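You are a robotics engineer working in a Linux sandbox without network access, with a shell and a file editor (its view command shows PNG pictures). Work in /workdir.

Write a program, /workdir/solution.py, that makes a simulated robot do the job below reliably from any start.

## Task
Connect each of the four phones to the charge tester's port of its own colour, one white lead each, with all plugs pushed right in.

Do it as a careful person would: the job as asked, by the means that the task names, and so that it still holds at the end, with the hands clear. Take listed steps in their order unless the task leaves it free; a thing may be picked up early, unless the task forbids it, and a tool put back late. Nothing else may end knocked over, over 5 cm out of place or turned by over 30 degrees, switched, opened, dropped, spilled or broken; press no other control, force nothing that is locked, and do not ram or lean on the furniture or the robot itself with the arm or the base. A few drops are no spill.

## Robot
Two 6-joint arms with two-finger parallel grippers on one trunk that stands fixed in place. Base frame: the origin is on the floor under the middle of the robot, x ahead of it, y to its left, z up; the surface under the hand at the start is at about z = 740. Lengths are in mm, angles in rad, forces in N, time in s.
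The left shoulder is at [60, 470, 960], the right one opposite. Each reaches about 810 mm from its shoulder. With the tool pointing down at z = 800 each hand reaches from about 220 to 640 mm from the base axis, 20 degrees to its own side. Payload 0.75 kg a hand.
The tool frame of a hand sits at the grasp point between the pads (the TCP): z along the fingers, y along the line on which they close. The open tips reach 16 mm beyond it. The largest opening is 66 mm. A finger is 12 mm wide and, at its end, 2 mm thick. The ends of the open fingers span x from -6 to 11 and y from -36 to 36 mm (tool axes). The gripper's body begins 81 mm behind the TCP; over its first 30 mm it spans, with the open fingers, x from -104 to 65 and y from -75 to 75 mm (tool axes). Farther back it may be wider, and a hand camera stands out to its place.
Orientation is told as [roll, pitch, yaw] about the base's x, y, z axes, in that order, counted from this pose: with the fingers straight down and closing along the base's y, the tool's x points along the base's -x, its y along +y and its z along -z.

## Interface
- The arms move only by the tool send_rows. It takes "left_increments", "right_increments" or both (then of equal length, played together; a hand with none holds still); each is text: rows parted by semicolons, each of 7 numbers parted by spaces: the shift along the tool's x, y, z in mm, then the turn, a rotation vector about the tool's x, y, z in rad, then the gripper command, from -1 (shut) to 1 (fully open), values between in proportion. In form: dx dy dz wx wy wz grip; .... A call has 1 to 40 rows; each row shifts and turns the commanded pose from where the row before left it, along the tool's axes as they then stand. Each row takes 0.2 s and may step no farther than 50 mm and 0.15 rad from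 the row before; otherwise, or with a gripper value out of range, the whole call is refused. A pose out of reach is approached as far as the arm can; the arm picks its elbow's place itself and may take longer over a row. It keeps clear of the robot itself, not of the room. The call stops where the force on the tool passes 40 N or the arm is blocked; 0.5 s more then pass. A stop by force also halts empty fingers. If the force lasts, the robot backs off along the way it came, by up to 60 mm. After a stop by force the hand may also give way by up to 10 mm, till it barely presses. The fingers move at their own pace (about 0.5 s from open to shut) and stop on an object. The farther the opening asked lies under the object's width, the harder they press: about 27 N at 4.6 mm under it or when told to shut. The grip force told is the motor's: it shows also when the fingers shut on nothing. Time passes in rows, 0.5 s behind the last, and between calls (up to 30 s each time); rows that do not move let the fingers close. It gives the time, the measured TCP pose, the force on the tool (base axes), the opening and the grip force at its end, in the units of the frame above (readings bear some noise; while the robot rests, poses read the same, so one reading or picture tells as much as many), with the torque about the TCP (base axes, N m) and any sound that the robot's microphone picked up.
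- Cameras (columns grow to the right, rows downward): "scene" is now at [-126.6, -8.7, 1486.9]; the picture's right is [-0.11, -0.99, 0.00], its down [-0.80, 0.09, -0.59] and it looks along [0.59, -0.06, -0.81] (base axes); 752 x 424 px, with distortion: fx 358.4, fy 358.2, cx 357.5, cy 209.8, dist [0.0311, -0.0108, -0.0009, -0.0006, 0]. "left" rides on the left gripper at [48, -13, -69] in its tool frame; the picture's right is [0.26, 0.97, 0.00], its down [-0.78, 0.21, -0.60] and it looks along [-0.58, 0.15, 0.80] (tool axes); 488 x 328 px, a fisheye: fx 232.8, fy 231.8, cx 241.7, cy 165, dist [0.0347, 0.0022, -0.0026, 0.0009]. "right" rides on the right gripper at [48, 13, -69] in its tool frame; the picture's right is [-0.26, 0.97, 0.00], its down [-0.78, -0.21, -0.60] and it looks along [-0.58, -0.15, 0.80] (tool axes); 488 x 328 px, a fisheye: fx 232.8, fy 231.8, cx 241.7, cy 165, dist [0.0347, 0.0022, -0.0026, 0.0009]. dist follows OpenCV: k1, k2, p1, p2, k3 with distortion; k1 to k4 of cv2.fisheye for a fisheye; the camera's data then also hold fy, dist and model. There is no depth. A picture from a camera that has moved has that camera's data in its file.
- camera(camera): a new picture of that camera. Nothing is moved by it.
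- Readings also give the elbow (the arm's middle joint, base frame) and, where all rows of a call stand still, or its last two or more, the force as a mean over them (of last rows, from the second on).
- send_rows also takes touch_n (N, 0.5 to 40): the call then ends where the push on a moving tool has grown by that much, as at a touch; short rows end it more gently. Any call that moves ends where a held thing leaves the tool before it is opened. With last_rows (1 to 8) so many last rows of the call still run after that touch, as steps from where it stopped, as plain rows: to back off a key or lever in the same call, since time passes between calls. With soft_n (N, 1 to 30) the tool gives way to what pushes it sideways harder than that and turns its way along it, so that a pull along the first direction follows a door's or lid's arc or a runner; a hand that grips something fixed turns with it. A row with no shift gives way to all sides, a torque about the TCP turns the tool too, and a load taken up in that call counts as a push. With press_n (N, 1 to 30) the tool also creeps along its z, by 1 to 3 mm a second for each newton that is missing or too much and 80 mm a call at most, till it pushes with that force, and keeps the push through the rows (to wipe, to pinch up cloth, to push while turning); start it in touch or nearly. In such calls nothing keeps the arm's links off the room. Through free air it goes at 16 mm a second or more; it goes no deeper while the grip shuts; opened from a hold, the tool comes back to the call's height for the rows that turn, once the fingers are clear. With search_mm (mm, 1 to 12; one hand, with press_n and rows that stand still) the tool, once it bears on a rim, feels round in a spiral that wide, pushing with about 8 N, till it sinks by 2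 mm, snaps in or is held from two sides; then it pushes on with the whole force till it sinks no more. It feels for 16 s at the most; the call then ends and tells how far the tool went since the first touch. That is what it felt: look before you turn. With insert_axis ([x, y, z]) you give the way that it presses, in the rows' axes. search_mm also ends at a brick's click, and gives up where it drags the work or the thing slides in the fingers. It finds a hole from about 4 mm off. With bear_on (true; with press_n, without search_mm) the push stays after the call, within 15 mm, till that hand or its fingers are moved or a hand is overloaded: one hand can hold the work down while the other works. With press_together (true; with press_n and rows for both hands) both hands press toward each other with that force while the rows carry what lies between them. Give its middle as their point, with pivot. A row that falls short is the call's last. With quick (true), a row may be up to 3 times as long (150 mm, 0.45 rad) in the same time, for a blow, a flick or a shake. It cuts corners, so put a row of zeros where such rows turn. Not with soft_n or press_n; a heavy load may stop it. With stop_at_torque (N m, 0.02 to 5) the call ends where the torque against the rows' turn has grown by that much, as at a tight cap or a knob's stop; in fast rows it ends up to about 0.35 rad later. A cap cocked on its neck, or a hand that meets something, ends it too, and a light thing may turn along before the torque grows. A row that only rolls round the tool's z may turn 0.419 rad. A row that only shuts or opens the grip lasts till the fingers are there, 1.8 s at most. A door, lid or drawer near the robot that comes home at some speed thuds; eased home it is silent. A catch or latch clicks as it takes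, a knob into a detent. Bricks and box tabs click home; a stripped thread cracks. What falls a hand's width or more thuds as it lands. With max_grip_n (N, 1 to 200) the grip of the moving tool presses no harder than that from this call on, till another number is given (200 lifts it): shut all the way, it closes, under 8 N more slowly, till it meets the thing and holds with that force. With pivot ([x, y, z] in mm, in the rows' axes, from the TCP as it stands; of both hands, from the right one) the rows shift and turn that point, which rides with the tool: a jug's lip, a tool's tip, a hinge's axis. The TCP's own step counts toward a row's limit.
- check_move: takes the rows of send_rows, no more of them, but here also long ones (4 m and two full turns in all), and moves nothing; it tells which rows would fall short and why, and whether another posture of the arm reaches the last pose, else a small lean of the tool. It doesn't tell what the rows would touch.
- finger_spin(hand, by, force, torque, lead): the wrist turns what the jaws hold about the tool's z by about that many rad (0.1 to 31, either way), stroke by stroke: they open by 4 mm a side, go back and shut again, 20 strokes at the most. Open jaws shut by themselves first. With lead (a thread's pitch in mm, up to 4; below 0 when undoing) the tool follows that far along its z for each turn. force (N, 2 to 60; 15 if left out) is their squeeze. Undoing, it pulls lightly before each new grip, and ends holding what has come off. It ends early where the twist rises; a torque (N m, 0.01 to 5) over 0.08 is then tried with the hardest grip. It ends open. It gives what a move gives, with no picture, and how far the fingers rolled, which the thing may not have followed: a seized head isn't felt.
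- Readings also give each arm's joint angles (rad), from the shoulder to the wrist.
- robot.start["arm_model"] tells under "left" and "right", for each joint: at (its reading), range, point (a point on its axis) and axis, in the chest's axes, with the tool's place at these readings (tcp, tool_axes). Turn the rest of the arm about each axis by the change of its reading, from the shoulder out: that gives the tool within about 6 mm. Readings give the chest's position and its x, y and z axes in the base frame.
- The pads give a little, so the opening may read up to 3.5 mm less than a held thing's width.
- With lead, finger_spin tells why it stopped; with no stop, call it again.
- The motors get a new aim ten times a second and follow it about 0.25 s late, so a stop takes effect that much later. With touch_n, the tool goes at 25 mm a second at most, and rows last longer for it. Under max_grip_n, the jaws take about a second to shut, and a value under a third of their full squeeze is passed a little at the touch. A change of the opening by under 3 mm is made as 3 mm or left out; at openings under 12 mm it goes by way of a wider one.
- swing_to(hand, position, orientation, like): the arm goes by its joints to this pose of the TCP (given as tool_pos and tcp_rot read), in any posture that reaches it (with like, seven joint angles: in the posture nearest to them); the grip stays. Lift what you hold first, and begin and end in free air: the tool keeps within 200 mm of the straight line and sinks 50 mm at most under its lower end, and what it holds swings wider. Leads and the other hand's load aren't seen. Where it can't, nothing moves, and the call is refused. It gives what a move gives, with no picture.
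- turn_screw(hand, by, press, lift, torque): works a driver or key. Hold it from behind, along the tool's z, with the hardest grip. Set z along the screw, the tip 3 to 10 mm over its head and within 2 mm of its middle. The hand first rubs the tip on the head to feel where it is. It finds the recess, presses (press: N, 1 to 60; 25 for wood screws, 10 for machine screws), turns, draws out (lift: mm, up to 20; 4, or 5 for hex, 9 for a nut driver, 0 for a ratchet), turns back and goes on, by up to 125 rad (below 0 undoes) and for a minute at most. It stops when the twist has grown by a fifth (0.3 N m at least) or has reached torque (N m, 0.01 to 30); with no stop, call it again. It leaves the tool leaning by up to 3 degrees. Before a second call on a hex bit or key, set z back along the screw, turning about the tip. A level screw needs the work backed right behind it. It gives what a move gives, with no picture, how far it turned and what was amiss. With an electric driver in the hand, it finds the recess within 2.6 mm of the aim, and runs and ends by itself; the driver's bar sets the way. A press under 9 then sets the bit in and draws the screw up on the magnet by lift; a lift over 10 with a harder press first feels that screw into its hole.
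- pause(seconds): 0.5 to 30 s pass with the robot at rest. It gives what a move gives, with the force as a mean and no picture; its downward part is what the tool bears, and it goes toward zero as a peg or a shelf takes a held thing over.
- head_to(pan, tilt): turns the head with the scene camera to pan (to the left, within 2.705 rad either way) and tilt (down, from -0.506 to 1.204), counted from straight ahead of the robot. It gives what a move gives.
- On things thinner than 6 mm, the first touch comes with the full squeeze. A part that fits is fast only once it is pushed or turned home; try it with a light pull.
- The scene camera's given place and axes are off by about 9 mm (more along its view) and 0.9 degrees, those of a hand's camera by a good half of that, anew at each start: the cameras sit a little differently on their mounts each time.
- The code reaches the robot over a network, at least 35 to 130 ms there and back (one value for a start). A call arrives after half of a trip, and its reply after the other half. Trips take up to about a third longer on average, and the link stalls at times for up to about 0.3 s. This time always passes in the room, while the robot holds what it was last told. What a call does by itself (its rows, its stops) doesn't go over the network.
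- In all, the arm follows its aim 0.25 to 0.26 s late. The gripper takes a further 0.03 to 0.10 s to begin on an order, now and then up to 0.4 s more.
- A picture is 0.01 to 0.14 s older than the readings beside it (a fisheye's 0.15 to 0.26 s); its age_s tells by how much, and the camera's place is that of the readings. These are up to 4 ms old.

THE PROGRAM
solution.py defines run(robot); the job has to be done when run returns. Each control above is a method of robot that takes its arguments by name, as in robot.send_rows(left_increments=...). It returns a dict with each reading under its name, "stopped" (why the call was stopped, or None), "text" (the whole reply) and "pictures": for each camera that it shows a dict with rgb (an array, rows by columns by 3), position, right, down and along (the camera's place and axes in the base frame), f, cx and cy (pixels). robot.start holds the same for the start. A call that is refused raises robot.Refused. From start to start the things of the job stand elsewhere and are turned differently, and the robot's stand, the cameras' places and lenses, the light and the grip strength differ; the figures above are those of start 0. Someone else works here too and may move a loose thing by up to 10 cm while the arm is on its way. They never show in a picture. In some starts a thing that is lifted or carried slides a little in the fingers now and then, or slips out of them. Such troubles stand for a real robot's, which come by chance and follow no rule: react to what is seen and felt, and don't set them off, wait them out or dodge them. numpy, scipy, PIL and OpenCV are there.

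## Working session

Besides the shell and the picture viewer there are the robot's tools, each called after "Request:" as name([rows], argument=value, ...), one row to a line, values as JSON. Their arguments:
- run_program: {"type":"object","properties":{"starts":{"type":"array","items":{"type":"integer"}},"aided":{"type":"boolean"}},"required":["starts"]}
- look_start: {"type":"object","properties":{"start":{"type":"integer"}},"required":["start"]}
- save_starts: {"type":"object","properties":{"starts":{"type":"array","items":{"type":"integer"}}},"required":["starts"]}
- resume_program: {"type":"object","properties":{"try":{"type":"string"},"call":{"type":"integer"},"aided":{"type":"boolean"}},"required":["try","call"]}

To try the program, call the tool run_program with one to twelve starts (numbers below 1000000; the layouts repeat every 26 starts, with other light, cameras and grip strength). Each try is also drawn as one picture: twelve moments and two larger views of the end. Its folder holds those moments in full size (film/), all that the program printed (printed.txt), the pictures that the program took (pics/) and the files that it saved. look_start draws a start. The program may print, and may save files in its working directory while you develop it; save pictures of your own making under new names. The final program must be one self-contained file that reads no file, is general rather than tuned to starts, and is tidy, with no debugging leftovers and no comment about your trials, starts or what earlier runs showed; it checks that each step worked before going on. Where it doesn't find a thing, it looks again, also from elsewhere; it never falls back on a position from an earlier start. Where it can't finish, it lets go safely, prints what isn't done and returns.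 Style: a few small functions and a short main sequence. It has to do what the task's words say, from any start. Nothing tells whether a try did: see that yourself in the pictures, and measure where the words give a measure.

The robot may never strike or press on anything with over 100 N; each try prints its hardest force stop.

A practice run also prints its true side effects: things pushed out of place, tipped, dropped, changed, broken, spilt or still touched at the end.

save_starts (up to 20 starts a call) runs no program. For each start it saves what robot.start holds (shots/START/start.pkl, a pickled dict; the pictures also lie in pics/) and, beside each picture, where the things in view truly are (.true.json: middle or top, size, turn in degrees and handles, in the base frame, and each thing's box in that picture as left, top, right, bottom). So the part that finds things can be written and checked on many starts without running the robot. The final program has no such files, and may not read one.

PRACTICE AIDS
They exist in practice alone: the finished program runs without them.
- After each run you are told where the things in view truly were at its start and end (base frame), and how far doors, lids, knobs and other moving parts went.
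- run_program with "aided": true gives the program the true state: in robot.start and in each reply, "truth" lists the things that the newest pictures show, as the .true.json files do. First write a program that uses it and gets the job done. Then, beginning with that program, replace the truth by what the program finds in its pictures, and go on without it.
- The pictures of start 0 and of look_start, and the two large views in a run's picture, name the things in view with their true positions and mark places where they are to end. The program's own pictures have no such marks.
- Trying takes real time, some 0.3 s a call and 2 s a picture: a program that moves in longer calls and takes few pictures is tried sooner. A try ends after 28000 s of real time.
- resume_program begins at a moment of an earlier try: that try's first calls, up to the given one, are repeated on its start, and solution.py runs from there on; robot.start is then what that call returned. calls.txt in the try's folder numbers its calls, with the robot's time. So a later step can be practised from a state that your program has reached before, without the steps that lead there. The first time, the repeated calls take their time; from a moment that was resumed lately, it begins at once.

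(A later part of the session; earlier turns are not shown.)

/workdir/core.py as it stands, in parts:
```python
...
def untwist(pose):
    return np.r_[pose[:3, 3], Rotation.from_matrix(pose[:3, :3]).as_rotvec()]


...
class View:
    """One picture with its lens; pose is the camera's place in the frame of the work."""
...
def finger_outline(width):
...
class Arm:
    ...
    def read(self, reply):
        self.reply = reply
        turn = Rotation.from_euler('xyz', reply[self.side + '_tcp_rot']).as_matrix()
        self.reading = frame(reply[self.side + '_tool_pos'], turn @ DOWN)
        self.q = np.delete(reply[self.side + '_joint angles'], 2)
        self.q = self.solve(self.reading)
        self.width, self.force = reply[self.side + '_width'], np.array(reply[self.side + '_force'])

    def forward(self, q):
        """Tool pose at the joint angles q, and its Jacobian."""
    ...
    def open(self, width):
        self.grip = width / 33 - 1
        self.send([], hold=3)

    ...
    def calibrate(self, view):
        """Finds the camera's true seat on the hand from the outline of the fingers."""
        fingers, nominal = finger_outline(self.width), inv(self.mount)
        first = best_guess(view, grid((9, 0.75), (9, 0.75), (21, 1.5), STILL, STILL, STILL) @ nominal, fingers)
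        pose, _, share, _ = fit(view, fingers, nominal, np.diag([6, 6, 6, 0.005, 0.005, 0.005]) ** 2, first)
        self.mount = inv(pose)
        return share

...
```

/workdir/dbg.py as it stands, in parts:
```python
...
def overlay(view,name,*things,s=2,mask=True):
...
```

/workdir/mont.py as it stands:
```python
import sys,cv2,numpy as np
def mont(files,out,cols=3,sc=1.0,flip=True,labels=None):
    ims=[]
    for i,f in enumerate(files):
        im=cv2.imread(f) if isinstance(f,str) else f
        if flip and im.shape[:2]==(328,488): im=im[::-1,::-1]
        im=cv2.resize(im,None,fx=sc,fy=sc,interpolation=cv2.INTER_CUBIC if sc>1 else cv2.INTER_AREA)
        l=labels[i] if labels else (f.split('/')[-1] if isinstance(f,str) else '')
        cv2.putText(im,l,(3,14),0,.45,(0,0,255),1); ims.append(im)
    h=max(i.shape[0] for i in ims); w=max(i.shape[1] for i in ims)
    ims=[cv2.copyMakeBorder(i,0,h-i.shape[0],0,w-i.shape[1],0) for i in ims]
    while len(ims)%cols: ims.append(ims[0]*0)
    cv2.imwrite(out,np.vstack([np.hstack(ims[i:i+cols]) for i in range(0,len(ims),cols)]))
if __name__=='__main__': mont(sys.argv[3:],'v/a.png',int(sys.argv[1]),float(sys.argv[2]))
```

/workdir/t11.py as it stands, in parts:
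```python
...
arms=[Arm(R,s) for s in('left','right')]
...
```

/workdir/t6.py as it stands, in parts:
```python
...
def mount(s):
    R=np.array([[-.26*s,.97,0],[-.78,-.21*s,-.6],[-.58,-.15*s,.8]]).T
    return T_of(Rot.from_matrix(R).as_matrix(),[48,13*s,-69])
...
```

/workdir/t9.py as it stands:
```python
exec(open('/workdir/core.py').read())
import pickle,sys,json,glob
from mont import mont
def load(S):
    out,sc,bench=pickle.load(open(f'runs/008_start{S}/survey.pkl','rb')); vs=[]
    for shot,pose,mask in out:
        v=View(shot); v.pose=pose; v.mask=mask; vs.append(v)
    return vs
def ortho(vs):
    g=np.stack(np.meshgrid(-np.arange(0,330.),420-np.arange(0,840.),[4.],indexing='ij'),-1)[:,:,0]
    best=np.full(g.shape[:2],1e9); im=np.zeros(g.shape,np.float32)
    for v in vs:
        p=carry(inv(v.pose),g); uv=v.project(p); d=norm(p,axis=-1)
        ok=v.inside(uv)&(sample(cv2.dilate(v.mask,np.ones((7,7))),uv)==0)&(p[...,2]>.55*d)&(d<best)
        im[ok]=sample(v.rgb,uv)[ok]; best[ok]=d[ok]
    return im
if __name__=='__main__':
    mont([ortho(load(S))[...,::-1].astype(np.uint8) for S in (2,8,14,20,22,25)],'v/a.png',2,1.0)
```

```bash
cd /workdir && cat percep.py task.py dbg.py solution.py
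```

```text
# ---------------------------------------------------------------- finding plugs

PLAN = np.stack(np.meshgrid(np.arange(-380.0, 0), np.arange(-420.0, 421), [4.0], indexing='ij'), -1)[:, :, 0]


def remoteness(view, points):
    """Distance of points from the camera; infinite for those that the picture doesn't show."""
    local = carry(inv(view.pose), points)
    uv, far = view.project(local), norm(local, axis=-1)
    free = sample(cv2.dilate(view.mask, np.ones((7, 7))), uv) == 0
    return np.where(view.inside(uv) & free & (local[..., 2] > 0.55 * far), far, np.inf)


def whiteness(view, size=31):
    """From 0 on the mat to 1 on white things that are narrower than size pixels."""
    rgb = cv2.GaussianBlur(view.rgb, (0, 0), 0.5)
    ground = cv2.blur(cv2.morphologyEx(rgb, cv2.MORPH_OPEN, np.ones((size, size))), (5, 5))
    white = np.clip(1.35 * ground.max(-1), 150, 255)
    return np.clip((rgb.min(-1) - ground.min(-1)) / np.maximum(white - ground.min(-1), 60), 0, 1)


def white_plan(views):
    """Whiteness of the table from above, a pixel to the mm."""
    far = np.array([remoteness(view, PLAN) for view in views])
    white = np.array([sample(whiteness(view), view.project(carry(inv(view.pose), PLAN))) for view in views])
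    return np.where(np.isfinite(far.min(0)), np.take_along_axis(white, far.argmin(0)[None], 0)[0], 0)


def on_plan(plan, xy):
    return sample(plan, (xy - PLAN[0, 0, :2])[..., ::-1])


def patch(xs, ys):
    return np.stack(np.meshgrid(xs, ys), -1).reshape(-1, 2)


STENCIL = [(patch(range(-22, -1, 3), (-4, 0, 4)), 1.0), (patch(range(-44, -25, 3), [0]), 0.6),
           (patch(range(-22, 8, 4), (-11, 11)), -0.7), (patch((-36, -32, -28), (-7, 7)), -0.4),
           (patch((11, 14, 17), (-4, 0, 4)), -0.4), (patch((3, 5), (-2, 2)), 0.1)]


def plug_guesses(plan):
    """Level poses at which the plan shows something of a plug's shape, the best first."""
    white = (plan > 0.4).astype(np.uint8)
    depth = cv2.GaussianBlur(cv2.distanceTransform(white, cv2.DIST_L2, 5), (0, 0), 1.5)
    depth *= (cv2.dilate(depth, np.ones((31, 31))) < 12) & (PLAN[..., 0] < -12) & (abs(PLAN[..., 1]) < 362)
    near = grid((6, 1.5), (6, 1.5), STILL, STILL, STILL, (3.1, 0.1)) @ frame(12 * X)
    guesses = []
    while depth.max() > 3.2:
        spot = PLAN.reshape(-1, 3)[depth.argmax()]
        depth[norm(PLAN - spot, axis=-1) < 11] = 0
        poses = frame(spot) @ near
        score = sum(weight * on_plan(plan, points @ poses[:, :2, :2].transpose(0, 2, 1) + poses[:, None, :2, 3]).mean(1)
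                    for points, weight in STENCIL)
        guesses.append((score.max(), poses[score.argmax()]))
    return [g for g in sorted(guesses, key=lambda g: -g[0]) if g[0] > 1.0]


class Plug:
    """A plug's kind, its pose on the bench and the covariance of that pose."""

    def __init__(self, kind, pose, error):
        self.kind, self.pose, self.spread = kind, pose, np.diag(error) ** 2
        (self.length, self.width, self.height), self.shell = PLUGS[kind]['body'], PLUGS[kind]['shell'][0]

    @property
    def middle(self):
        return carry(self.pose, -X * self.length / 2)

    def refit(self, view, drift=(0, 0, 0, 0, 0, 0)):
        """Fits the outline to a picture, given that it may have drifted so far; gives the share that fits."""
        spread = self.spread + np.diag(drift) ** 2
        prior = seen = inv(view.pose) @ self.pose
        for reaches in ((6, 4), (3, 2, 2)):
            seen, self.spread, self.share, _ = fit(view, plug_outline(self.kind, inv(seen)[:3, 3]), prior, spread, seen,
                                                   reaches=reaches)
        debug('refit', self.kind, round(self.share, 2), untwist(inv(prior) @ seen) * [1, 1, 1, 57, 57, 57], untwist(view.pose @ seen) * [1, 1, 1, 57, 57, 57])
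        self.pose = view.pose @ seen
        return self.share


def find_plugs(views, plan):
    """The plugs that lie on the table, the likeliest first."""
    plugs = []
    for score, pose in plug_guesses(plan):
        if all(norm(carry(pose, -12 * X) - other.middle) > 13 for other in plugs):
            view = min(views, key=lambda view: remoteness(view, carry(pose, [10 * X, -30 * X])).max())
            kinds = [Plug(kind, pose, [3, 2, 1, 0.05, 0.05, 0.1]) for kind in PLUGS]
            plugs.append(max(kinds, key=lambda plug: plug.refit(view)))
            plugs[-1].score = score
    return plugs
# ---------------------------------------------------------------- the steps

def set_up(robot):
    """Finds the bench, and lets each arm learn its errors by looking at it from several places."""
    arms = [Arm(robot, side) for side in ('left', 'right')]
    for arm in arms:
        arm.park()
    bench, phones = find_bench(View(robot.camera(camera='scene')['pictures']['scene']))
    for arm in arms:
        arm.state[:4], arm.bench = np.r_[bench[:3, 3], heading(bench)], bench_outline(phones)
        side, middle = arm.sign, -bench[1, 3]
        arm.move(leaning([-80, middle + side * 110, 130], 0, 0.2), hold=2, step=45)
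        debug('calibrate', arm.calibrate(arm.picture()))
        arm.look(0.18)
        for place, yaw, tilt in (([-50, side * 200, 70], 0, 0.3), ([-45, middle + side * 50, 55], 0, 0.5),
                                 ([-150, side * 170, 90], -side * 0.4, 0.1)):
            arm.move(leaning(place, yaw, tilt), hold=2, step=45)
            arm.look(0.02)
        arm.park()
    ports = {(colour, 'large'): frame([0, y, 32]) for colour, y in TESTER_PORTS.items()}
    ports.update({(colour, 'small'): frame([0, y, 29]) for colour, y in phones.items()})
    return arms, ports


def make_room(arms, arm):
    for other in arms:
        if other is not arm:
            other.park()


def survey(arms):
    """Pictures from above that together show the whole table in front of the bench."""
    views = []
    for y in (255, 85, -85, -255):
        options = [(arm, level([-150, y, 0]) @ twist(-arm.sign * roll * np.eye(6)[3]) @ leaning(200 * Z, 0, -0.35))
                   for roll in (0.1, 0.2, 0.3, 0.4) for arm in arms]
        arm, hand = max(options, key=lambda option: min(option[0].ease(option[1]), 0.28))
        make_room(arms, arm)
        arm.grip = 1.0
        arm.move(hand, hold=2, step=45, turn=0.14)
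        views.append(arm.look())
    return views


def grip_pose(pose, tilt, height=0.0):
    """Where the hand takes a plug that lies at pose, or stands that much above it."""
    return leaning([*carry(pose, -13 * X)[:2], 4 + height], heading(pose), tilt)


def choose_grip(arms, plug, port):
    """The arm and the tilt with which both the plug and its port are reached with the most ease."""
    def worth(option):
        arm, tilt = option
        poses = grip_pose(plug.pose, tilt), grip_pose(port, tilt, port[2, 3] - 4)
        return min(0.25, *map(arm.ease, poses)) - 0.05 * abs(tilt - 0.3)
    best = max(((arm, tilt) for arm in arms for tilt in np.arange(0.17, 0.62, 0.04)), key=worth)
    debug('grip', best[0].side, round(best[1], 2), round(worth(best), 2))
    return best


def pick_up(arm, plug, tilt):
    """Takes a loose plug from the table; tells whether the fingers hold it."""
    arm.grip = (plug.width + 14) / 33 - 1
    arm.move(grip_pose(plug.pose, tilt, 100), step=45, turn=0.14)
    arm.move(grip_pose(plug.pose, tilt, 26), hold=2, step=20)
    for height, within in ((11, 3), (0.5, 1.5)):
        share = plug.refit(view := arm.look(), [1, 1, 0.5, 0.01, 0.01, 0.02])
        overlay(view, 'pick', (np.eye(4), arm.bench), (plug.pose, plug_outline(plug.kind, (inv(plug.pose) @ view.pose)[:3, 3])))
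        if share < 0.25:
            return False
        arm.steer(grip_pose(plug.pose, tilt, height), step=5, hold=1)
        arm.settle(grip_pose(plug.pose, tilt, height), within, tries=3)
    arm.open(0)
    debug('closed', arm.width, plug.width)
    return abs(arm.width + 1.15 - plug.width) < 1.0


def check_grip(arm, plug, held, slide):
    """Looks how the plug now sits between the fingers; gives its pose in the hand."""
    view = arm.look()
    plug.pose = arm.hand() @ held
    plug.refit(view, slide * np.array([1, 0.2, 0.7, 0.003, 0.04, 0.005]))
    overlay(view, 'held', (np.eye(4), arm.bench), (plug.pose, plug_outline(plug.kind, (inv(plug.pose) @ view.pose)[:3, 3])))
    return inv(arm.hand()) @ plug.pose


def push_in(arm, plug, port):
    """Carries the held plug to the port and pushes it home; tells whether it is."""
    held = inv(arm.hand()) @ plug.pose
    held[1, 3] = 0
    held = check_grip(arm, plug, held, 1.0)

    def at(depth, height=0):
        return port @ frame([depth - plug.shell, 0, height]) @ inv(held)

    def tip():
        return carry(held, plug.shell * X)

    def where():
        return carry(arm.hand(), tip()) - port[:3, 3]

    arm.move(frame(50 * Z) @ arm.hand(), step=20)
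    for attempt in range(4):
        arm.move(at(-42, 28), at(-22, 0), hold=1, step=15)
        if arm.width < plug.width - 4:
            return False
        held = check_grip(arm, plug, held, 1.0)
        arm.steer(at(-13), tip())
        arm.steer(at(-7.5), tip(), hold=1)
        held = check_grip(arm, plug, held, 0.5)
        TRUTH(arm, plug)
        for depth in (-4, -1.5, 1):
            before = where()
            arm.steer(frame(0.3 * where() * [0, 1, 1]) @ at(depth), tip(), step=2)
        first = where()
        aim = arm.solve(arm.command)
        start, base = arm.hand(), arm.q
        for force in (6, 12, 18, 24, 28, 28):
            torque = arm.forward(arm.q)[1][:3].T @ X * force
            advance = arm.joints_for(frame((where()[0] - first[0]) * X) @ start) - base
            arm.send([arm.forward(aim + advance + torque / STIFFNESS)[0]], step=2)
            snap = 'snap' in arm.reply['text']
            debug('PUSH', force, where(), np.degrees(untwist(arm.hand() @ held)[3:]), arm.force, snap, arm.reply['stopped'])
            DATA.append((arm.side, arm.solve(arm.command), arm.q, arm.force, arm.reply[arm.side + '_ft_torque'], aim, base))
            if snap or arm.force[0] < -30 or arm.reply['stopped']:
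                break
        debug('ENTER', plug.kind, before, first, where(), force, arm.force, snap)
        arm.send([arm.forward(aim + advance)[0]], hold=1)
        if snap:
            held = check_grip(arm, plug, held, 1.0)
            debug('SEAT', plug.pose[:3, 3] - port[:3, 3], snap)
            return snap
        arm.move(at(-15), step=8)
    return False


def let_go(arm, plug):
    arm.open(plug.width + 12)
    arm.move(frame([-3, 0, 15]) @ arm.hand(), frame([-20, 0, 110]) @ arm.hand())


def connect(arms, plug, port):
    arm, tilt = choose_grip(arms, plug, port)
    make_room(arms, arm)
    done = pick_up(arm, plug, tilt) and push_in(arm, plug, port)
    let_go(arm, plug)
    return done
import pickle
np.set_printoptions(precision=2, suppress=True, linewidth=170)
LOG=open('dbg.txt','w')
def debug(*a): print(*a,file=LOG,flush=True)
NPIC=[0]
def overlay(view,name,*things,s=2,mask=True):
    im=cv2.resize(view.shot['rgb'][...,::-1],None,fx=s,fy=s,interpolation=cv2.INTER_CUBIC)
    m=getattr(view,'mask',None)
    for k,(pose,outline) in enumerate(things):
        e,uv,n=lay(view,inv(view.pose)@pose,outline,m if k==0 else None)
        for u in uv: cv2.circle(im,tuple(int(x) for x in ((u+.5)*s-.5)*16),12,((255,0,255),(0,0,255),(0,255,0))[min(k,2)],-1,cv2.LINE_AA,4)
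    if m is not None and mask:
        for c in cv2.findContours(m,cv2.RETR_LIST,cv2.CHAIN_APPROX_NONE)[0]: cv2.polylines(im,[c*s+s//2],True,(0,120,120))
    NPIC[0]+=1
    cv2.imwrite(f'o{NPIC[0]:03d}_{name}.jpg',im[::-1,::-1] if view.fisheye else im,[1,92])
def origin(arm):
    s=arm.state; return np.array([478 if s[0]<503 else 528,round((s[1]-25)/50)*50+25,740])
def TRUTH(arm,plug):
    th=[t for t in arm.seen.get('truth',[]) if t['name']==plug.kind+' plug']
    if not th: return
    c=carry(plug.pose,-(12 if plug.kind=='large' else 13)*X); t=min(th,key=lambda t:norm(t['centre']-origin(arm)-c))
    debug('TRUE',arm.side,plug.kind,c-(t['centre']-origin(arm)),round(np.degrees(heading(plug.pose))-t['yaw']-90,1),'pitch',round(np.degrees(untwist(plug.pose)[4]),1),t.get('tilt'),t.get('foot_top_z'))
for _f in ('core','percep','task','dbg'): exec(open(f'/workdir/{_f}.py').read())
DATA=[]
exec(open('/workdir/aided1.py').read().split('\n',1)[1].split('def run')[0])
def run(robot):
    arms,ports=set_up(robot); order=None
    for step in range(4):
        T,shot=true_leads(robot,arms)
        if order is None:
            C=list(TESTER_PORTS)
            cost=[[sum(norm(t[k][:2,3]-ports[c,k][:2,3])**2 for k in t)+1e6*(np.sign(t['small'][1,3]-t['large'][1,3])!=np.sign(ports[c,'small'][1,3])) for c in C] for t in T]
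            order=sorted(zip(range(4),[C[i] for i in linear_sum_assignment(cost)[1]]),key=lambda o:-sum(p[0,3] for p in T[o[0]].values()))
            order=[(i,c,k) for i,c in order for k in sorted(PLUGS,key=lambda k:-T[i][k][0,3])]
        i,c,k=order[step]; debug('=== step',step,c,k,'pic',NPIC[0]+1)
        if not connect(arms,Plug(k,T[i][k],[1,1,1,.05,.05,.05]),ports[c,k]): debug('FAILED')
        pickle.dump(DATA,open('data.pkl','wb'))
```

```bash
cd /workdir && cat aided1.py t11.py t16.py crop.py; ls runs | tail -20; grep -h -E "PUSH|ENTER|===|SEAT" runs/013_start2/dbg.txt | head -70
```

```text
for _f in ('core','percep','task','dbg'): exec(open(f'/workdir/{_f}.py').read())
def true_leads(robot,arms):
    for a in arms: a.park()
    r=robot.camera(camera='scene'); th=[t for t in r['truth'] if 'plug' in t['name']]
    s=arms[0].state; o=np.array([478 if s[0]<503 else 528,round((s[1]-25)/50)*50+25,740])
    P=[(t['name'].split()[0],level(np.array(t['centre'])-o,np.radians(t['yaw']+90))@frame((12 if 'large' in t['name'] else 13)*X)) for t in th]
    debug('truth',[(k,untwist(p)[[0,1,2,5]].round(1).tolist()) for k,p in P])
    return [dict(P[i:i+2]) for i in range(0,len(P),2)],r['pictures']['scene']
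def run(robot):
    arms,ports=set_up(robot); done=[]; order=None
    for step in range(13):
        views=survey(arms); plan=white_plan(views); plugs=find_plugs(views,plan)
        T,shot=true_leads(robot,arms)
        pickle.dump(([(v.shot,v.pose,v.mask) for v in views],T,list(done),ports),open(f'survey{step:02d}.pkl','wb'))
        if len(done)==8: break
        if order is None:
            C=list(TESTER_PORTS)
            cost=[[sum(norm(t[k][:2,3]-ports[c,k][:2,3])**2 for k in t)+1e6*(np.sign(t['small'][1,3]-t['large'][1,3])!=np.sign(ports[c,'small'][1,3])) for c in C] for t in T]
            order=sorted(zip(range(4),[C[i] for i in linear_sum_assignment(cost)[1]]),key=lambda o:-sum(p[0,3] for p in T[o[0]].values()))
            order=[(i,c,k) for i,c in order for k in sorted(PLUGS,key=lambda k:-T[i][k][0,3])]
        i,c,k=[o for o in order if o[1:] not in done][0]
        p=min(plugs,key=lambda p:norm(p.pose[:2,3]-T[i][k][:2,3]))
        debug('=== step',step,c,k,p.kind,untwist(inv(T[i][k])@p.pose)*[1,1,1,57,57,57],'pic',NPIC[0]+1)
        if norm(p.pose[:2,3]-T[i][k][:2,3])>4 or p.kind!=k: p=Plug(k,T[i][k],[1,1,1,.05,.05,.05]); debug('NOT FOUND')
        if connect(arms,p,ports[c,k]): done.append((c,k))
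        else: debug('FAILED')
    print(done)
from t9 import *
exec(open('/workdir/percep.py').read())
np.set_printoptions(precision=2,suppress=True,linewidth=170)
class R: start=pickle.load(open('shots/0/start.pkl','rb'))
arms=[Arm(R,s) for s in('left','right')]
def ease(a,hand):
    q=a.joints_for(hand)+a.state[4:10]; pose,J=a.forward(q)
    if norm(gap(pose,level(a.state[:3],a.state[3])@hand@inv(twist(a.state[10:]))))>.01: return 0.
    return min(np.linalg.svd(J/np.repeat([300,1],3)[:,None])[1][-1], abs(a.limits-q[:,None]).min())
if __name__=='__main__':
  print(arms[0].limits.T,arms[0].q)
  for fx,y0 in((528,-125),(528,75),(478,-25)):
    for a in arms: a.state[:3]=fx,y0,740
    print('bench',fx,y0)
    for y in(245,153,69,23,-23,-69,-153,-245):
        print(y,*[np.array([ease(a,leaning([-13,y,31],0,t)) for t in np.radians([10,15,20,25,30,35,40])]) for a in arms])
    for y in(255,85,-85,-255):
        print('survey',y,*[np.array([ease(a,level([-150,y,0])@twist([0,0,0,-a.sign*r,0,0])@leaning([0,0,200],0,-.35)) for r in (0,.1,.2,.3,.4,.5)]) for a in arms])
from t9 import *
def loads(D,k):
    out,T,done,ports=pickle.load(open(f'{D}/survey{k:02d}.pkl','rb')); vs=[]
    for shot,pose,mask in out:
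        v=View(shot); v.pose=pose; v.mask=mask; vs.append(v)
    return vs,T,done,ports
if __name__=='__main__':
    import glob
    f=lambda D,i:cv2.resize(cv2.imread(glob.glob(f'{D}/o{i:03d}_*')[0]),(420,282))
    A,B='runs/009_start2','runs/009_start14'
    top=[ortho(loads(D,k)[0])[...,::-1].astype(np.uint8) for D,k in((A,0),(A,8),(A,11),(B,10))]
    bot=np.hstack([f(A,81),f(A,84),f(A,92),f(B,89)])
    cv2.imwrite('v/a.png',np.vstack([np.hstack(top[:2]),np.hstack(top[2:]),bot]))
import sys,glob,cv2
from mont import mont
D=sys.argv[1]; cols=int(sys.argv[2]); mode=sys.argv[3]; fs=[glob.glob(f'{D}/o{int(i):03d}_*')[0] for i in sys.argv[4:]]
ims=[cv2.imread(f) for f in fs]
if mode=='c': ims=[i[240:560,290:690] for i in ims]; sc=1.1
else: sc=float(mode)
mont(ims,'v/a.png',cols,sc,labels=[f.split('/')[-1] for f in fs])
008_start25
008_start8
009_start14
009_start2
010_start14
010_start2
010_start5
010_start7
011_start2
011_start7
012_start14
012_start2
012_start20
012_start5
012_start7
013_start14
013_start2
013_start20
013_start5
013_start7
=== step 0 green small pic 1
=== step 1 green large pic 3
PUSH 6 [ 0.96  0.07 -0.15] [-0.41 -0.11  0.03] [-6.7 -2.5  1.5] False None
PUSH 12 [ 2.37  0.44 -0.16] [-0.25 -0.35  0.18] [-13.7  -5.4   2.8] False None
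PUSH 18 [ 4.12  0.4  -0.2 ] [-0.17 -0.18  0.39] [-12.7  -4.6   1.5] False None
PUSH 24 [ 4.87  0.37 -0.34] [-0.13 -0.35  0.11] [-21.4  -8.6   3.6] False None
PUSH 28 [ 8.87  0.55 -0.04] [-0.12 -0.63  0.12] [-18.1  -6.9   2.7] True None
ENTER large [-2.42  0.95 -0.25] [-0.22  0.32 -0.34] [ 8.87  0.55 -0.04] 28 [-18.1  -6.9   2.7] True
SEAT [-0.14  0.43 -0.05] True
=== step 2 blue large pic 9
PUSH 6 [ 1.08 -0.25  0.05] [-0.13  0.33  0.18] [-9.  -3.5  1.8] False None
PUSH 12 [ 2.68  0.67 -0.05] [-0.12  0.33  0.19] [-11.9  -3.    1.5] False None
PUSH 18 [ 3.71  0.66 -0.03] [-0.02 -0.02  0.26] [-17.3  -7.5   3. ] False None
PUSH 24 [ 5.5   0.73 -0.03] [-0.01 -0.02  0.15] [-18.4  -8.6   2.6] False None
PUSH 28 [9.01 0.51 0.19] [ 0.11 -0.31  0.35] [-20.8  -7.5   1.9] True None
ENTER large [-1.69  0.79 -0.24] [-0.03  0.14  0.03] [9.01 0.51 0.19] 28 [-20.8  -7.5   1.9] True
SEAT [0.26 0.44 0.01] True
=== step 3 blue small pic 15
PUSH 6 [1.5  0.31 0.17] [ 0.16 -0.11 -0.13] [-10.1  -1.9   2. ] False None
PUSH 12 [2.65 0.63 0.12] [ 0.16 -0.23 -0.01] [-14.9  -1.4   4.6] False None
PUSH 18 [4.48 0.31 0.06] [ 0.16 -0.34 -0.01] [-21.9  -4.4   4.3] False None
PUSH 24 [ 7.67  0.42 -0.04] [ 0.16 -0.63 -0.13] [-23.1  -3.7   4.4] True None
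ENTER small [-1.99 -1.11 -0.21] [ 0.09 -0.18 -0.04] [ 7.67  0.42 -0.04] 24 [-23.1  -3.7   4.4] True
SEAT [0.52 0.54 0.47] True
```

```bash
cd /workdir && cat > t18.py <<'E'
from t11 import *
import glob
rows=[]
for f in glob.glob('runs/013_start*/data.pkl'):
    for side,cmd,q,F,Tq,aim,base in pickle.load(open(f,'rb')):
        a=arms[side=='right']
        J=a.forward(q)[1]
        tau=J.T@np.r_[F,np.array(Tq)*1e3]
        rows.append(np.r_[(cmd-q)*1e3,(aim-base)*1e3,tau/1e3,F,Tq,side=='right'])
R=np.array(rows); print(R.shape)
for j in range(6):
    e=R[:,j]; t=-R[:,12+j]
    for s in (0,1):
        m=R[:,-1]==s
        k,b=np.polyfit(e[m],t[m],1); print(j,s,'k',round(k*1e3),'b',round(b,2),'res',(t[m]-k*e[m]-b).std().round(2),'range e',e[m].min().round(),e[m].max().round(),'t',t[m].min().round(1),t[m].max().round(1))
print(R[:12].round(1))
E
python t18.py; grep -h -E "steer|refit|look|closed|grip|===|FAILED" runs/013_start2/dbg.txt | sed -n 8,26p; cat runs/013_start2/calls.txt | sed -n 22,45p | cut -c1-200
```

```text
(261, 25)
0 0 k 152 b 0.27 res 0.5 range e -28.0 -1.0 t -5.1 0.7
0 1 k 136 b 0.16 res 0.54 range e -30.0 -3.0 t -5.1 0.7
1 0 k 128 b -1.72 res 0.91 range e -12.0 13.0 t -3.7 1.7
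1 1 k 65 b -1.43 res 1.11 range e -18.0 8.0 t -3.9 2.0
2 0 k 123 b -3.45 res 1.53 range e -26.0 15.0 t -9.0 0.2
2 1 k 188 b -2.76 res 1.71 range e -25.0 2.0 t -9.5 -0.5
3 0 k 51 b -0.03 res 0.32 range e -34.0 -4.0 t -1.9 -0.0
3 1 k 41 b -0.2 res 0.3 range e -36.0 0.0 t -1.9 -0.1
4 0 k 90 b -1.16 res 0.66 range e -38.0 2.0 t -5.4 -0.4
4 1 k 101 b -1.17 res 0.75 range e -37.0 -0.0 t -5.6 -0.5
5 0 k 3 b -0.06 res 0.04 range e -14.0 14.0 t -0.1 0.1
5 1 k 1 b -0.05 res 0.04 range e -12.0 15.0 t -0.2 0.1
[[ -9.4   1.    0.3  -9.7  -8.4   0.9  -8.2   1.3   4.7  -0.1 -10.6  -3.9   1.1  -0.1   0.5   0.3   0.5   0.   -3.   -0.1   1.   -0.2   0.1  -0.1   1. ]
 [-13.6   1.9  -6.3 -13.7  -7.8   1.   -8.2   1.3   4.7  -0.1 -10.6  -3.9   1.4   1.4   2.7   0.8   1.7   0.   -8.5  -4.6   0.6  -0.1   0.2  -0.1   1. ]
 [-18.3  -0.1  -7.2 -19.5 -13.1  -1.4  -8.2   1.3   4.7  -0.1 -10.6  -3.9   2.1   1.5   3.8   1.2   2.5   0.  -13.3  -7.5   1.9  -0.    0.2  -0.1   1. ]
 [-22.3  -0.7 -10.7 -22.6 -16.1  -1.9  -8.2   1.3   4.7  -0.1 -10.6  -3.9   3.3   1.3   3.    1.4   2.    0.1 -12.2  -3.7   1.4  -0.2   0.3  -0.2   1. ]
 [-26.6   0.6 -16.6 -25.2 -16.8  -0.5  -8.2   1.3   4.7  -0.1 -10.6  -3.9   3.6   2.2   4.8   1.7   3.1   0.  -17.6  -8.1   1.9  -0.2   0.3  -0.1   1. ]
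 [-27.1   1.2 -17.7 -24.7 -16.9  -2.4  -8.2   1.3   4.7  -0.1 -10.6  -3.9   3.2   2.3   5.1   1.6   3.3   0.  -17.8  -9.1   2.   -0.1   0.2  -0.1   1. ]
 [ -8.    2.4   0.1 -12.7  -9.9   9.5  -4.8   4.7  -0.9  -2.7  -4.9   2.2   0.2   1.    2.1   0.4   1.3   0.   -5.8  -4.9   0.4   0.    0.    0.    1. ]
 [-12.5   1.3  -2.7 -17.7 -10.9   0.6  -4.8   4.7  -0.9  -2.7  -4.9   2.2   1.1   0.8   1.6   0.6   1.1   0.   -5.5  -2.4   0.6  -0.1   0.2  -0.1   1. ]
 [-17.5  -0.1  -6.9 -16.  -13.6   1.1  -4.8   4.7  -0.9  -2.7  -4.9   2.2   2.    2.1   4.    1.2   2.4   0.  -12.9  -7.6   0.5   0.1   0.1   0.    1. ]
 [-21.7  -4.5  -2.9 -23.4 -19.7   3.5  -4.8   4.7  -0.9  -2.7  -4.9   2.2   2.5   3.1   5.    1.4   2.9   0.  -15.6  -9.   -0.2   0.1   0.    0.    1. ]
 [-25.6  -0.9 -14.7 -24.2 -14.4  -6.4  -4.8   4.7  -0.9  -2.7  -4.9   2.2   3.4   1.7   4.1   1.6   2.7   0.1 -15.8  -6.8   1.9  -0.1   0.2  -0.1   1. ]
 [-26.3   0.5 -17.7 -23.4 -13.2  -7.9  -4.8   4.7  -0.9  -2.7  -4.9   2.2   3.6   0.6   2.6   1.4   1.9   0.1 -12.6  -3.3   2.6  -0.2   0.3  -0.2   1. ]]
right look 0.99 340 [ 0.11  0.15 -0.29 -0.04  0.08 -0.  ]
=== step 0 green small pic 1
grip left 0.53 0.19
left look 0.8 200 [-1.63  0.96 -0.56 -0.04  0.01 -0.1 ]
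refit small 0.85 [-0.17  0.   -0.02  0.02  2.32  0.07] [-43.95 160.61   3.98   0.42   2.29 -19.82]
steer [ 1.82 -2.42  2.92] [-0.19 -0.16 -0.1 ] [  1.  17. -10.  -2.  -0.  -2.] [  1.  52. -13. -31. -22.  33.] [-3.3  4.9  2.3]
steer [-0.76  1.24  0.14] [ 0.15  0.09 -0.08] [ 1. 14. -5. -2. -0. -5.] [ -0.   1. -12.   7.   5. -10.] [-4.4  5.1  2.2]
left look 0.46 41 [ 0.08  0.1   0.1  -0.01 -0.01 -0.01]
refit small 0.66 [ 0.3   0.02 -0.09  0.26 -0.75  0.22] [-43.66 160.53   3.88   0.55   1.5  -19.6 ]
steer [-0.36  1.22 -5.78] [0.08 0.13 0.11] [-0. 24. -3. -9. -8.  6.] [  0.  21.  -1. -18. -12.  22.] [-4.6  5.2  7.9]
steer [-1.03  2.45 -5.38] [0.44 0.55 0.07] [-2. 32. -3. -0. -6. -3.] [-1. 10.  2. -8. -8. 10.] [-7.9  6.1 12.8]
steer [-1.02  2.41 -5.27] [0.3  0.47 0.29] [-4. 40. -2.  3. -6. -1.] [-2.  8. -0.  9.  2. -8.] [-10.1   9.2  15.9]
steer [-1.1   2.43 -5.26] [0.4  0.44 0.24] [-5. 48. -0.  5. -4. -0.] [-2.  8.  1.  3.  0.  1.] [-11.1   8.9  20. ]
closed 22.6 12
FAILED
=== step 1 green large pic 3
grip right 0.29 0.25
right look 0.97 243 [-0.12 -0.69  0.04 -0.15  0.03  0.08]
refit large 0.87 [-0.01 -0.35  0.37  0.15  1.52  0.12] [-77.86  66.57   4.37   0.41   1.48 -19.78]
22 27.3 s camera
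23 29.4 s send_rows
24 29.5 s camera
25 32.1 s send_rows
26 33.9 s send_rows
27 34.1 s camera
28 36.0 s send_rows
29 37.0 s send_rows
30 37.1 s camera
31 38.6 s send_rows
32 39.7 s send_rows
33 40.7 s send_rows
34 41.8 s send_rows
35 42.7 s send_rows
36 43.9 s send_rows
37 45.6 s send_rows
38 48.0 s send_rows
39 48.1 s camera
40 50.6 s send_rows
41 52.4 s send_rows
42 52.6 s camera
43 54.0 s send_rows
44 54.2 s camera
45 55.7 s send_rows
```

```bash
cd /workdir && python crop.py runs/013_start2 2 0.8 1 2
```

```text
(no output)
```

View /workdir/v/a.png

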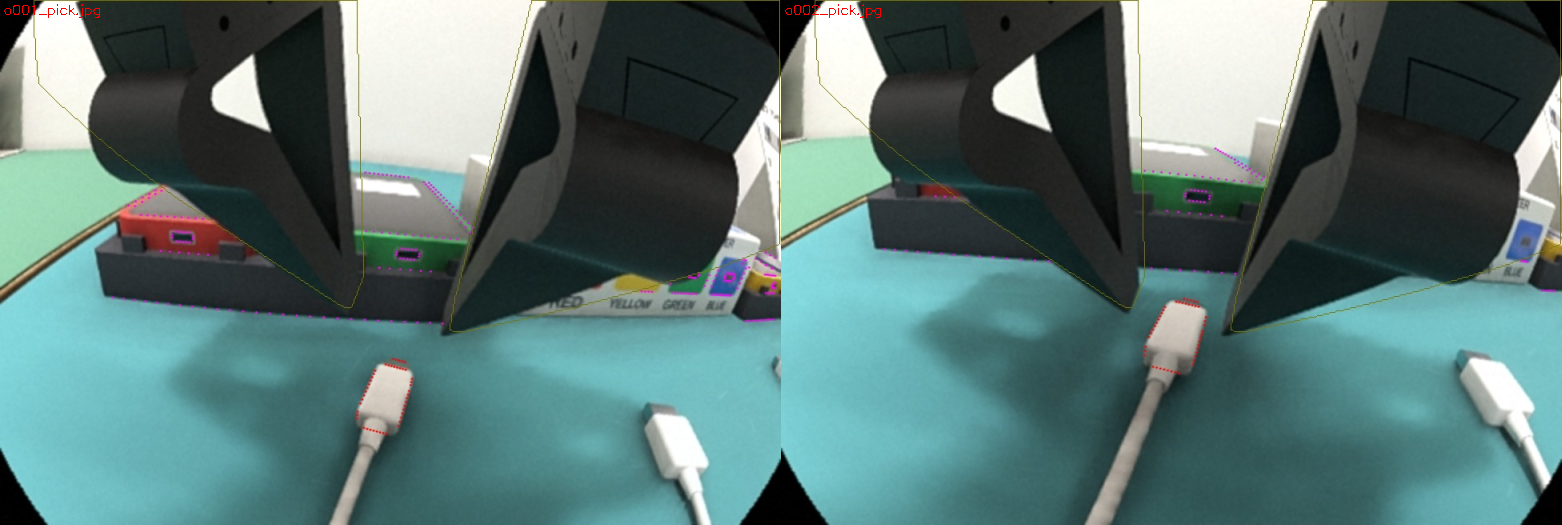

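```bash
cd /workdir && grep -H calibrate runs/01[23]*/dbg.txt runs/009*/dbg.txt runs/008*/dbg.txt| tr '\n' ' '; head -12 runs/013_start2/dbg.txt; ls runs/013_start2/pics | head; cat t9.py
```

```text
runs/012_start14/dbg.txt:calibrate 0.8152173913043478 runs/012_start14/dbg.txt:calibrate 0.9021739130434783 runs/012_start2/dbg.txt:calibrate 0.6304347826086957 runs/012_start2/dbg.txt:calibrate 0.8152173913043478 runs/012_start20/dbg.txt:calibrate 0.782608695652174 runs/012_start20/dbg.txt:calibrate 0.8043478260869565 runs/012_start5/dbg.txt:calibrate 0.8913043478260869 runs/012_start5/dbg.txt:calibrate 0.75 runs/012_start7/dbg.txt:calibrate 0.8695652173913043 runs/012_start7/dbg.txt:calibrate 0.8478260869565217 runs/013_start14/dbg.txt:calibrate 0.8152173913043478 runs/013_start14/dbg.txt:calibrate 0.9347826086956522 runs/013_start2/dbg.txt:calibrate 0.6304347826086957 runs/013_start2/dbg.txt:calibrate 0.8260869565217391 runs/013_start20/dbg.txt:calibrate 0.75 runs/013_start20/dbg.txt:calibrate 0.8152173913043478 runs/013_start5/dbg.txt:calibrate 0.8804347826086957 runs/013_start5/dbg.txt:calibrate 0.717391304347826 runs/013_start7/dbg.txt:calibrate 0.8478260869565217 runs/013_start7/dbg.txt:calibrate 0.8586956521739131 runs/009_start14/dbg.txt:calibrate 0.7934782608695652 runs/009_start14/dbg.txt:calibrate 0.9347826086956522 runs/009_start2/dbg.txt:calibrate 0.8695652173913043 runs/009_start2/dbg.txt:calibrate 0.8152173913043478 bench 2.0 0.89 757 [0.41 0.33 0.23 0.34] {'red': 245, 'yellow': -153, 'green': 153, 'blue': -245} [ 520.61 -122.04  740.69   -0.      0.01   -0.01]
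calibrate 0.6304347826086957
left look 0.95 358 [-8.08  2.66  9.51  1.54 -0.78 -0.47]
left look 0.87 232 [-1.42 -0.44 -0.7  -0.09  0.07 -0.06]
left look 0.86 254 [-1.33  0.41 -0.39  0.07  0.24  0.03]
left look 0.94 346 [ 1.34  0.81 -0.5   0.16  0.37  0.17]
calibrate 0.8260869565217391
right look 0.9 441 [-6.62  1.2   0.78  0.92  2.38 -0.96]
right look 0.79 157 [-4.97 -0.91 -0.94 -0.35 -0.29 -0.12]
right look 0.87 413 [-1.27  0.11  0.65  0.12 -0.05  0.05]
right look 0.99 340 [ 0.11  0.15 -0.29 -0.04  0.08 -0.  ]
truth [('small', [-168.2, 271.5, 4.0, 0.2]), ('large', [-150.2, 173.1, 5.0, 0.2]), ('small', [-43.8, 160.6, 4.0, -0.3]), ('large', [-77.7, 66.9, 4.0, -0.3]), ('small', [-123.4, -154.5, 4.0, -0.6]), ('large', [-66.2, -71.9, 4.0, -0.6]), ('small', [-98.5, -306.6, 4.0, -0.3]), ('large', [-71.5, -210.3, 4.0, -0.3])]
000_left.json
000_left.png
000_right.json
000_right.png
000_scene.json
000_scene.png
003_scene.json
003_scene.png
005_left.json
005_left.png
exec(open('/workdir/core.py').read())
import pickle,sys,json,glob
from mont import mont
def load(S):
    out,sc,bench=pickle.load(open(f'runs/008_start{S}/survey.pkl','rb')); vs=[]
    for shot,pose,mask in out:
        v=View(shot); v.pose=pose; v.mask=mask; vs.append(v)
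    return vs
def ortho(vs):
    g=np.stack(np.meshgrid(-np.arange(0,330.),420-np.arange(0,840.),[4.],indexing='ij'),-1)[:,:,0]
    best=np.full(g.shape[:2],1e9); im=np.zeros(g.shape,np.float32)
    for v in vs:
        p=carry(inv(v.pose),g); uv=v.project(p); d=norm(p,axis=-1)
        ok=v.inside(uv)&(sample(cv2.dilate(v.mask,np.ones((7,7))),uv)==0)&(p[...,2]>.55*d)&(d<best)
        im[ok]=sample(v.rgb,uv)[ok]; best[ok]=d[ok]
    return im
if __name__=='__main__':
    mont([ortho(load(S))[...,::-1].astype(np.uint8) for S in (2,8,14,20,22,25)],'v/a.png',2,1.0)
```

```bash
cd /workdir && cat runs/013_start2/pics/005_left.json | head -c 700; echo; head -12 runs/013_start2/calls.txt; cat > t19.py <<'E'
from t11 import *
exec(open('/workdir/dbg.py').read())
def shot_of(path):
    s=json.load(open(path+'.json')); s['rgb']=cv2.imread(path+'.png')[...,::-1].copy(); return s
if __name__=='__main__':
    ims=[]
    for D in ('runs/013_start2','runs/009_start2'):
        p=sorted(glob.glob(D+'/pics/*_left.png'))[1][:-4]
        v=View(shot_of(p)); a=Arm(R,'left'); nom=a.mount.copy(); sh=a.calibrate(v); print(p,sh,untwist(inv(nom)@a.mount))
        v.pose=a.mount; overlay(v,'cal',(np.eye(4),finger_outline(66)))
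    import os; os.system('python crop.py . 2 0.9 1 2; rm o00*')
E
python t19.py
```

```text
{"position": [382.6, 98.7, 952.8], "right": [-0.2423, 0.9679, -0.0665], "down": [0.644, 0.2117, 0.7352], "along": [0.7256, 0.1353, -0.6746], "f": 232.8, "cx": 241.7, "cy": 165.0, "fy": 231.8, "dist": [0.0347, 0.0022, -0.0026, 0.0009], "model": "fisheye", "age_s": 0.2}
1 2.4 s send_rows
2 4.3 s send_rows
3 4.4 s camera
4 7.0 s send_rows
5 7.2 s camera
6 7.8 s camera
7 9.7 s send_rows
8 9.8 s camera
9 11.3 s send_rows
10 11.4 s camera
11 13.7 s send_rows
12 13.8 s camera
runs/013_start2/pics/005_left 0.8478260869565217 [ 1.99 -1.54 -6.69 -0.    0.    0.01]
runs/009_start2/pics/005_left 0.8804347826086957 [ 1.98 -1.61 -6.61 -0.    0.    0.01]
```

View /workdir/v/a.png

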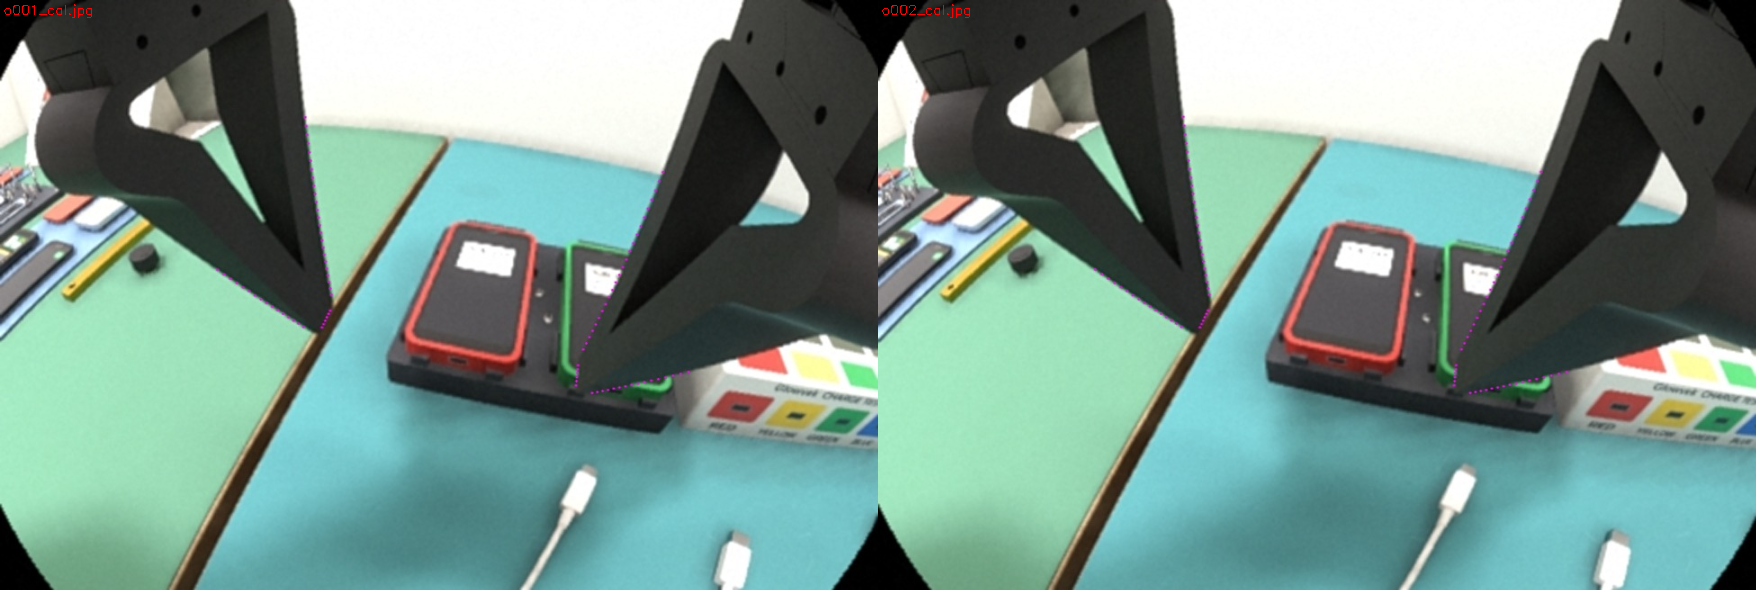

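```bash
cd /workdir && cat > t20.py <<'E'
from t19 import *
seen=set()
for D in sorted(glob.glob('runs/0*_start*'))[::-1]:
    S=int(D.split('start')[1])
    if S in seen or int(D[5:8])<8: continue
    seen.add(S)
    class RR: start=pickle.load(open(f'shots/{S}/start.pkl','rb'))
    for side in('left','right'):
        ps=[p[:-4] for p in sorted(glob.glob(D+f'/pics/*_{side}.png'))]
        shots=[shot_of(p) for p in ps[:2]+ps[3:6]]
        out=[]
        for idx in([0],[1],[0,1],[0,1,2],[2,3]):
            s=dict(shots[0]); s['rgb']=np.max([shots[i]['rgb'] for i in idx],0)
            a=Arm(RR,side); nom=a.mount.copy(); sh=a.calibrate(View(s)); out.append(f'{sh:.2f} {untwist(inv(nom)@a.mount)[:3].round(1)}')
        print(S,side[0],*out)
E
python t20.py
cat > t18.py <<'E'
from t11 import *
import glob
A=[];B=[];E=[]
for f in glob.glob('runs/013_start*/data.pkl'):
    D=pickle.load(open(f,'rb')); seqs={}
    for d in D: seqs.setdefault(d[6].tobytes(),[]).append(d)
    for s in seqs.values():
        if len(s)<5: continue
        a=arms[s[0][0]=='right']; J=a.forward(s[0][2])[1]
        e=np.array([d[1]-d[2] for d in s]); W=np.array([np.r_[d[3],np.array(d[4])*1e3] for d in s])
        de=e[-2:].mean(0)-e[0]; dW=W[-2:].mean(0)-W[0]
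        E.append(np.r_[de*1e3,-J.T@dW/1e3,dW[:3]])
E=np.array(E); print(len(E)); print(E[::4].round(1))
print('k',(E[:,:6]*E[:,6:12]).sum(0)/(E[:,:6]**2).sum(0)*1e3, 'inv',(E[:,6:12]**2).sum(0)/(E[:,:6]*E[:,6:12]).sum(0)*1e3)
E
python t18.py
```

```text
7 l 1.00 [ 1.1 -3.2  9.7] 0.85 [ 1.3 -3.1  9.7] 1.00 [ 1.2 -3.2  9.7] 1.00 [ 1.2 -3.2  9.7] 0.90 [ 1.1 -3.1  9.6]
7 r 0.99 [-0.5 -0.1  8.2] 0.86 [-0.4  0.   8.1] 1.00 [-0.5 -0.1  8.2] 1.00 [-0.5 -0.   8.2] 0.93 [-0.5  0.1  8.1]
5 l 0.98 [ 2.5 -1.1 -8.3] 0.88 [ 2.6 -1.1 -8.3] 0.99 [ 2.6 -1.1 -8.3] 1.00 [ 2.6 -1.1 -8.3] 0.87 [ 2.6 -1.  -8.4]
5 r 0.99 [-0.8  1.6  6. ] 0.72 [-0.9  1.6  5.9] 0.99 [-0.8  1.6  6. ] 1.00 [-0.8  1.6  6. ] 0.90 [-0.9  1.7  5.8]
20 l 0.95 [1.9 1.7 1.4] 0.75 [2.4 2.  1.1] 0.99 [2.  1.7 1.4] 1.00 [1.9 1.7 1.4] 0.88 [2.  1.8 1.4]
20 r 0.98 [-1.6  3.  -9.1] 0.82 [-1.6  3.  -9.1] 1.00 [-1.6  3.  -9.1] 1.00 [-1.6  3.  -9.1] 0.93 [-1.6  3.3 -9.3]
2 l 0.99 [ 2.5 -2.  -6.3] 0.63 [ 4.3 -5.3  3. ] 1.00 [ 2.5 -2.  -6.4] 1.00 [ 2.5 -2.  -6.4] 0.85 [ 2.5 -1.9 -6.6]
2 r 0.98 [  2.2   4.6 -12.4] 0.83 [  2.    4.7 -12.5] 0.99 [  2.2   4.6 -12.4] 0.99 [  2.2   4.6 -12.4] 0.95 [  2.2   4.7 -12.5]
14 l 0.97 [-1.9 -2.  -2. ] 0.82 [-1.7 -1.9 -2.2] 1.00 [-1.9 -2.  -2. ] 1.00 [-1.9 -2.  -2. ] 0.92 [-1.8 -1.9 -2.1]
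14 r 0.97 [ 3.1 -4.8  1.2] 0.93 [ 3.1 -4.9  1.1] 0.98 [ 3.1 -4.9  1.2] 0.98 [ 3.1 -4.9  1.2] 0.90 [ 3.1 -4.8  1.2]
8 l 0.99 [ 1.5 -6.2 -0.1] 0.90 [ 1.6 -6.1 -0.1] 1.00 [ 1.6 -6.2 -0.1] 1.00 [ 1.6 -6.2 -0.1] 0.92 [ 1.5 -6.  -0.2]
8 r 1.00 [3.1 0.2 4.8] 0.77 [3.2 0.3 4.7] 1.00 [3.1 0.2 4.8] 1.00 [3.1 0.2 4.8] 0.79 [3.1 0.3 4.7]
25 l 0.93 [ 2.7  3.8 -6.7] 0.85 [ 2.7  3.9 -6.6] 0.91 [ 2.7  3.8 -6.7] 0.95 [ 2.7  3.8 -6.6] 0.93 [ 2.7  3.9 -6.7]
25 r 0.96 [ 4.5  2.2 -2.9] 0.84 [ 4.3  2.3 -3.1] 0.99 [ 4.5  2.2 -2.9] 1.00 [ 4.5  2.2 -2.9] 0.90 [ 4.4  2.3 -3.1]
22 l 0.95 [ 4.6 -0.2 -2.9] 0.95 [ 4.5 -0.2 -3. ] 0.98 [ 4.5 -0.2 -3. ] 0.98 [ 4.5 -0.2 -3. ] 0.92 [ 4.4 -0.1 -3.1]
22 r 0.85 [-2.3 -1.1  0.3] 0.77 [-2.4 -0.8  0.1] 0.91 [-2.3 -1.1  0.2] 0.91 [-2.3 -1.   0.2] 0.86 [-2.4 -0.7  0. ]
43
[[-17.4  -0.1 -17.5 -15.3  -8.4  -2.4  -2.3  -2.3  -4.5  -1.3  -2.8  -0.  -14.7  -8.5   1. ]
 [-16.5  -7.   -7.   -5.7 -15.6  -8.4  -2.3  -1.   -3.   -1.   -1.   -0.1 -10.5   2.4   1.5]
 [-17.2   0.  -14.4 -16.5  -1.   -2.   -2.   -2.   -2.6  -1.1  -1.2   0.   -8.6  -4.6  -0.7]
 [-11.2  -4.8 -14.   -9.7 -18.8  -9.2  -1.1  -3.9  -5.6  -0.8  -2.6  -0.  -12.3  -5.4  -2.8]
 [-14.8  -5.8 -16.  -13.6 -11.5  -7.1  -1.7  -2.4  -6.1  -0.9  -3.5  -0.  -17.6  -9.6   1.6]
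 [-10.6  -4.4 -14.7  -9.7 -14.3  -6.2  -1.5  -2.   -5.3  -0.9  -2.9  -0.  -14.9   6.4   1.5]
 [-20.1 -10.8   8.8 -23.  -25.1   6.1  -3.   -2.2  -3.8  -1.3  -2.6   0.  -14.5   8.1   0.8]
 [-16.3  -3.2 -11.6 -12.   -7.9  -5.1  -2.3  -0.6  -2.6  -1.   -1.7  -0.  -10.6  -4.9   2.2]
 [ -9.6  -5.  -13.3  -4.9 -18.6  -3.6  -0.8  -2.8  -5.   -0.7  -2.3  -0.1 -11.6  -4.6  -1.2]
 [-17.2  -3.9 -12.2 -15.3 -18.4  -6.5  -2.5  -2.6  -5.6  -1.3  -3.5  -0.1 -17.3   9.5   1.5]
 [-15.7  -7.   -6.4 -17.2 -22.1  -6.3  -2.6  -2.4  -4.9  -1.3  -2.9  -0.1 -14.9  -6.6   0.5]]
k [156.23 248.69 312.27  68.47 150.84   6.36] inv [168.39 451.11 444.73  74.84 172.3   18.77]
```

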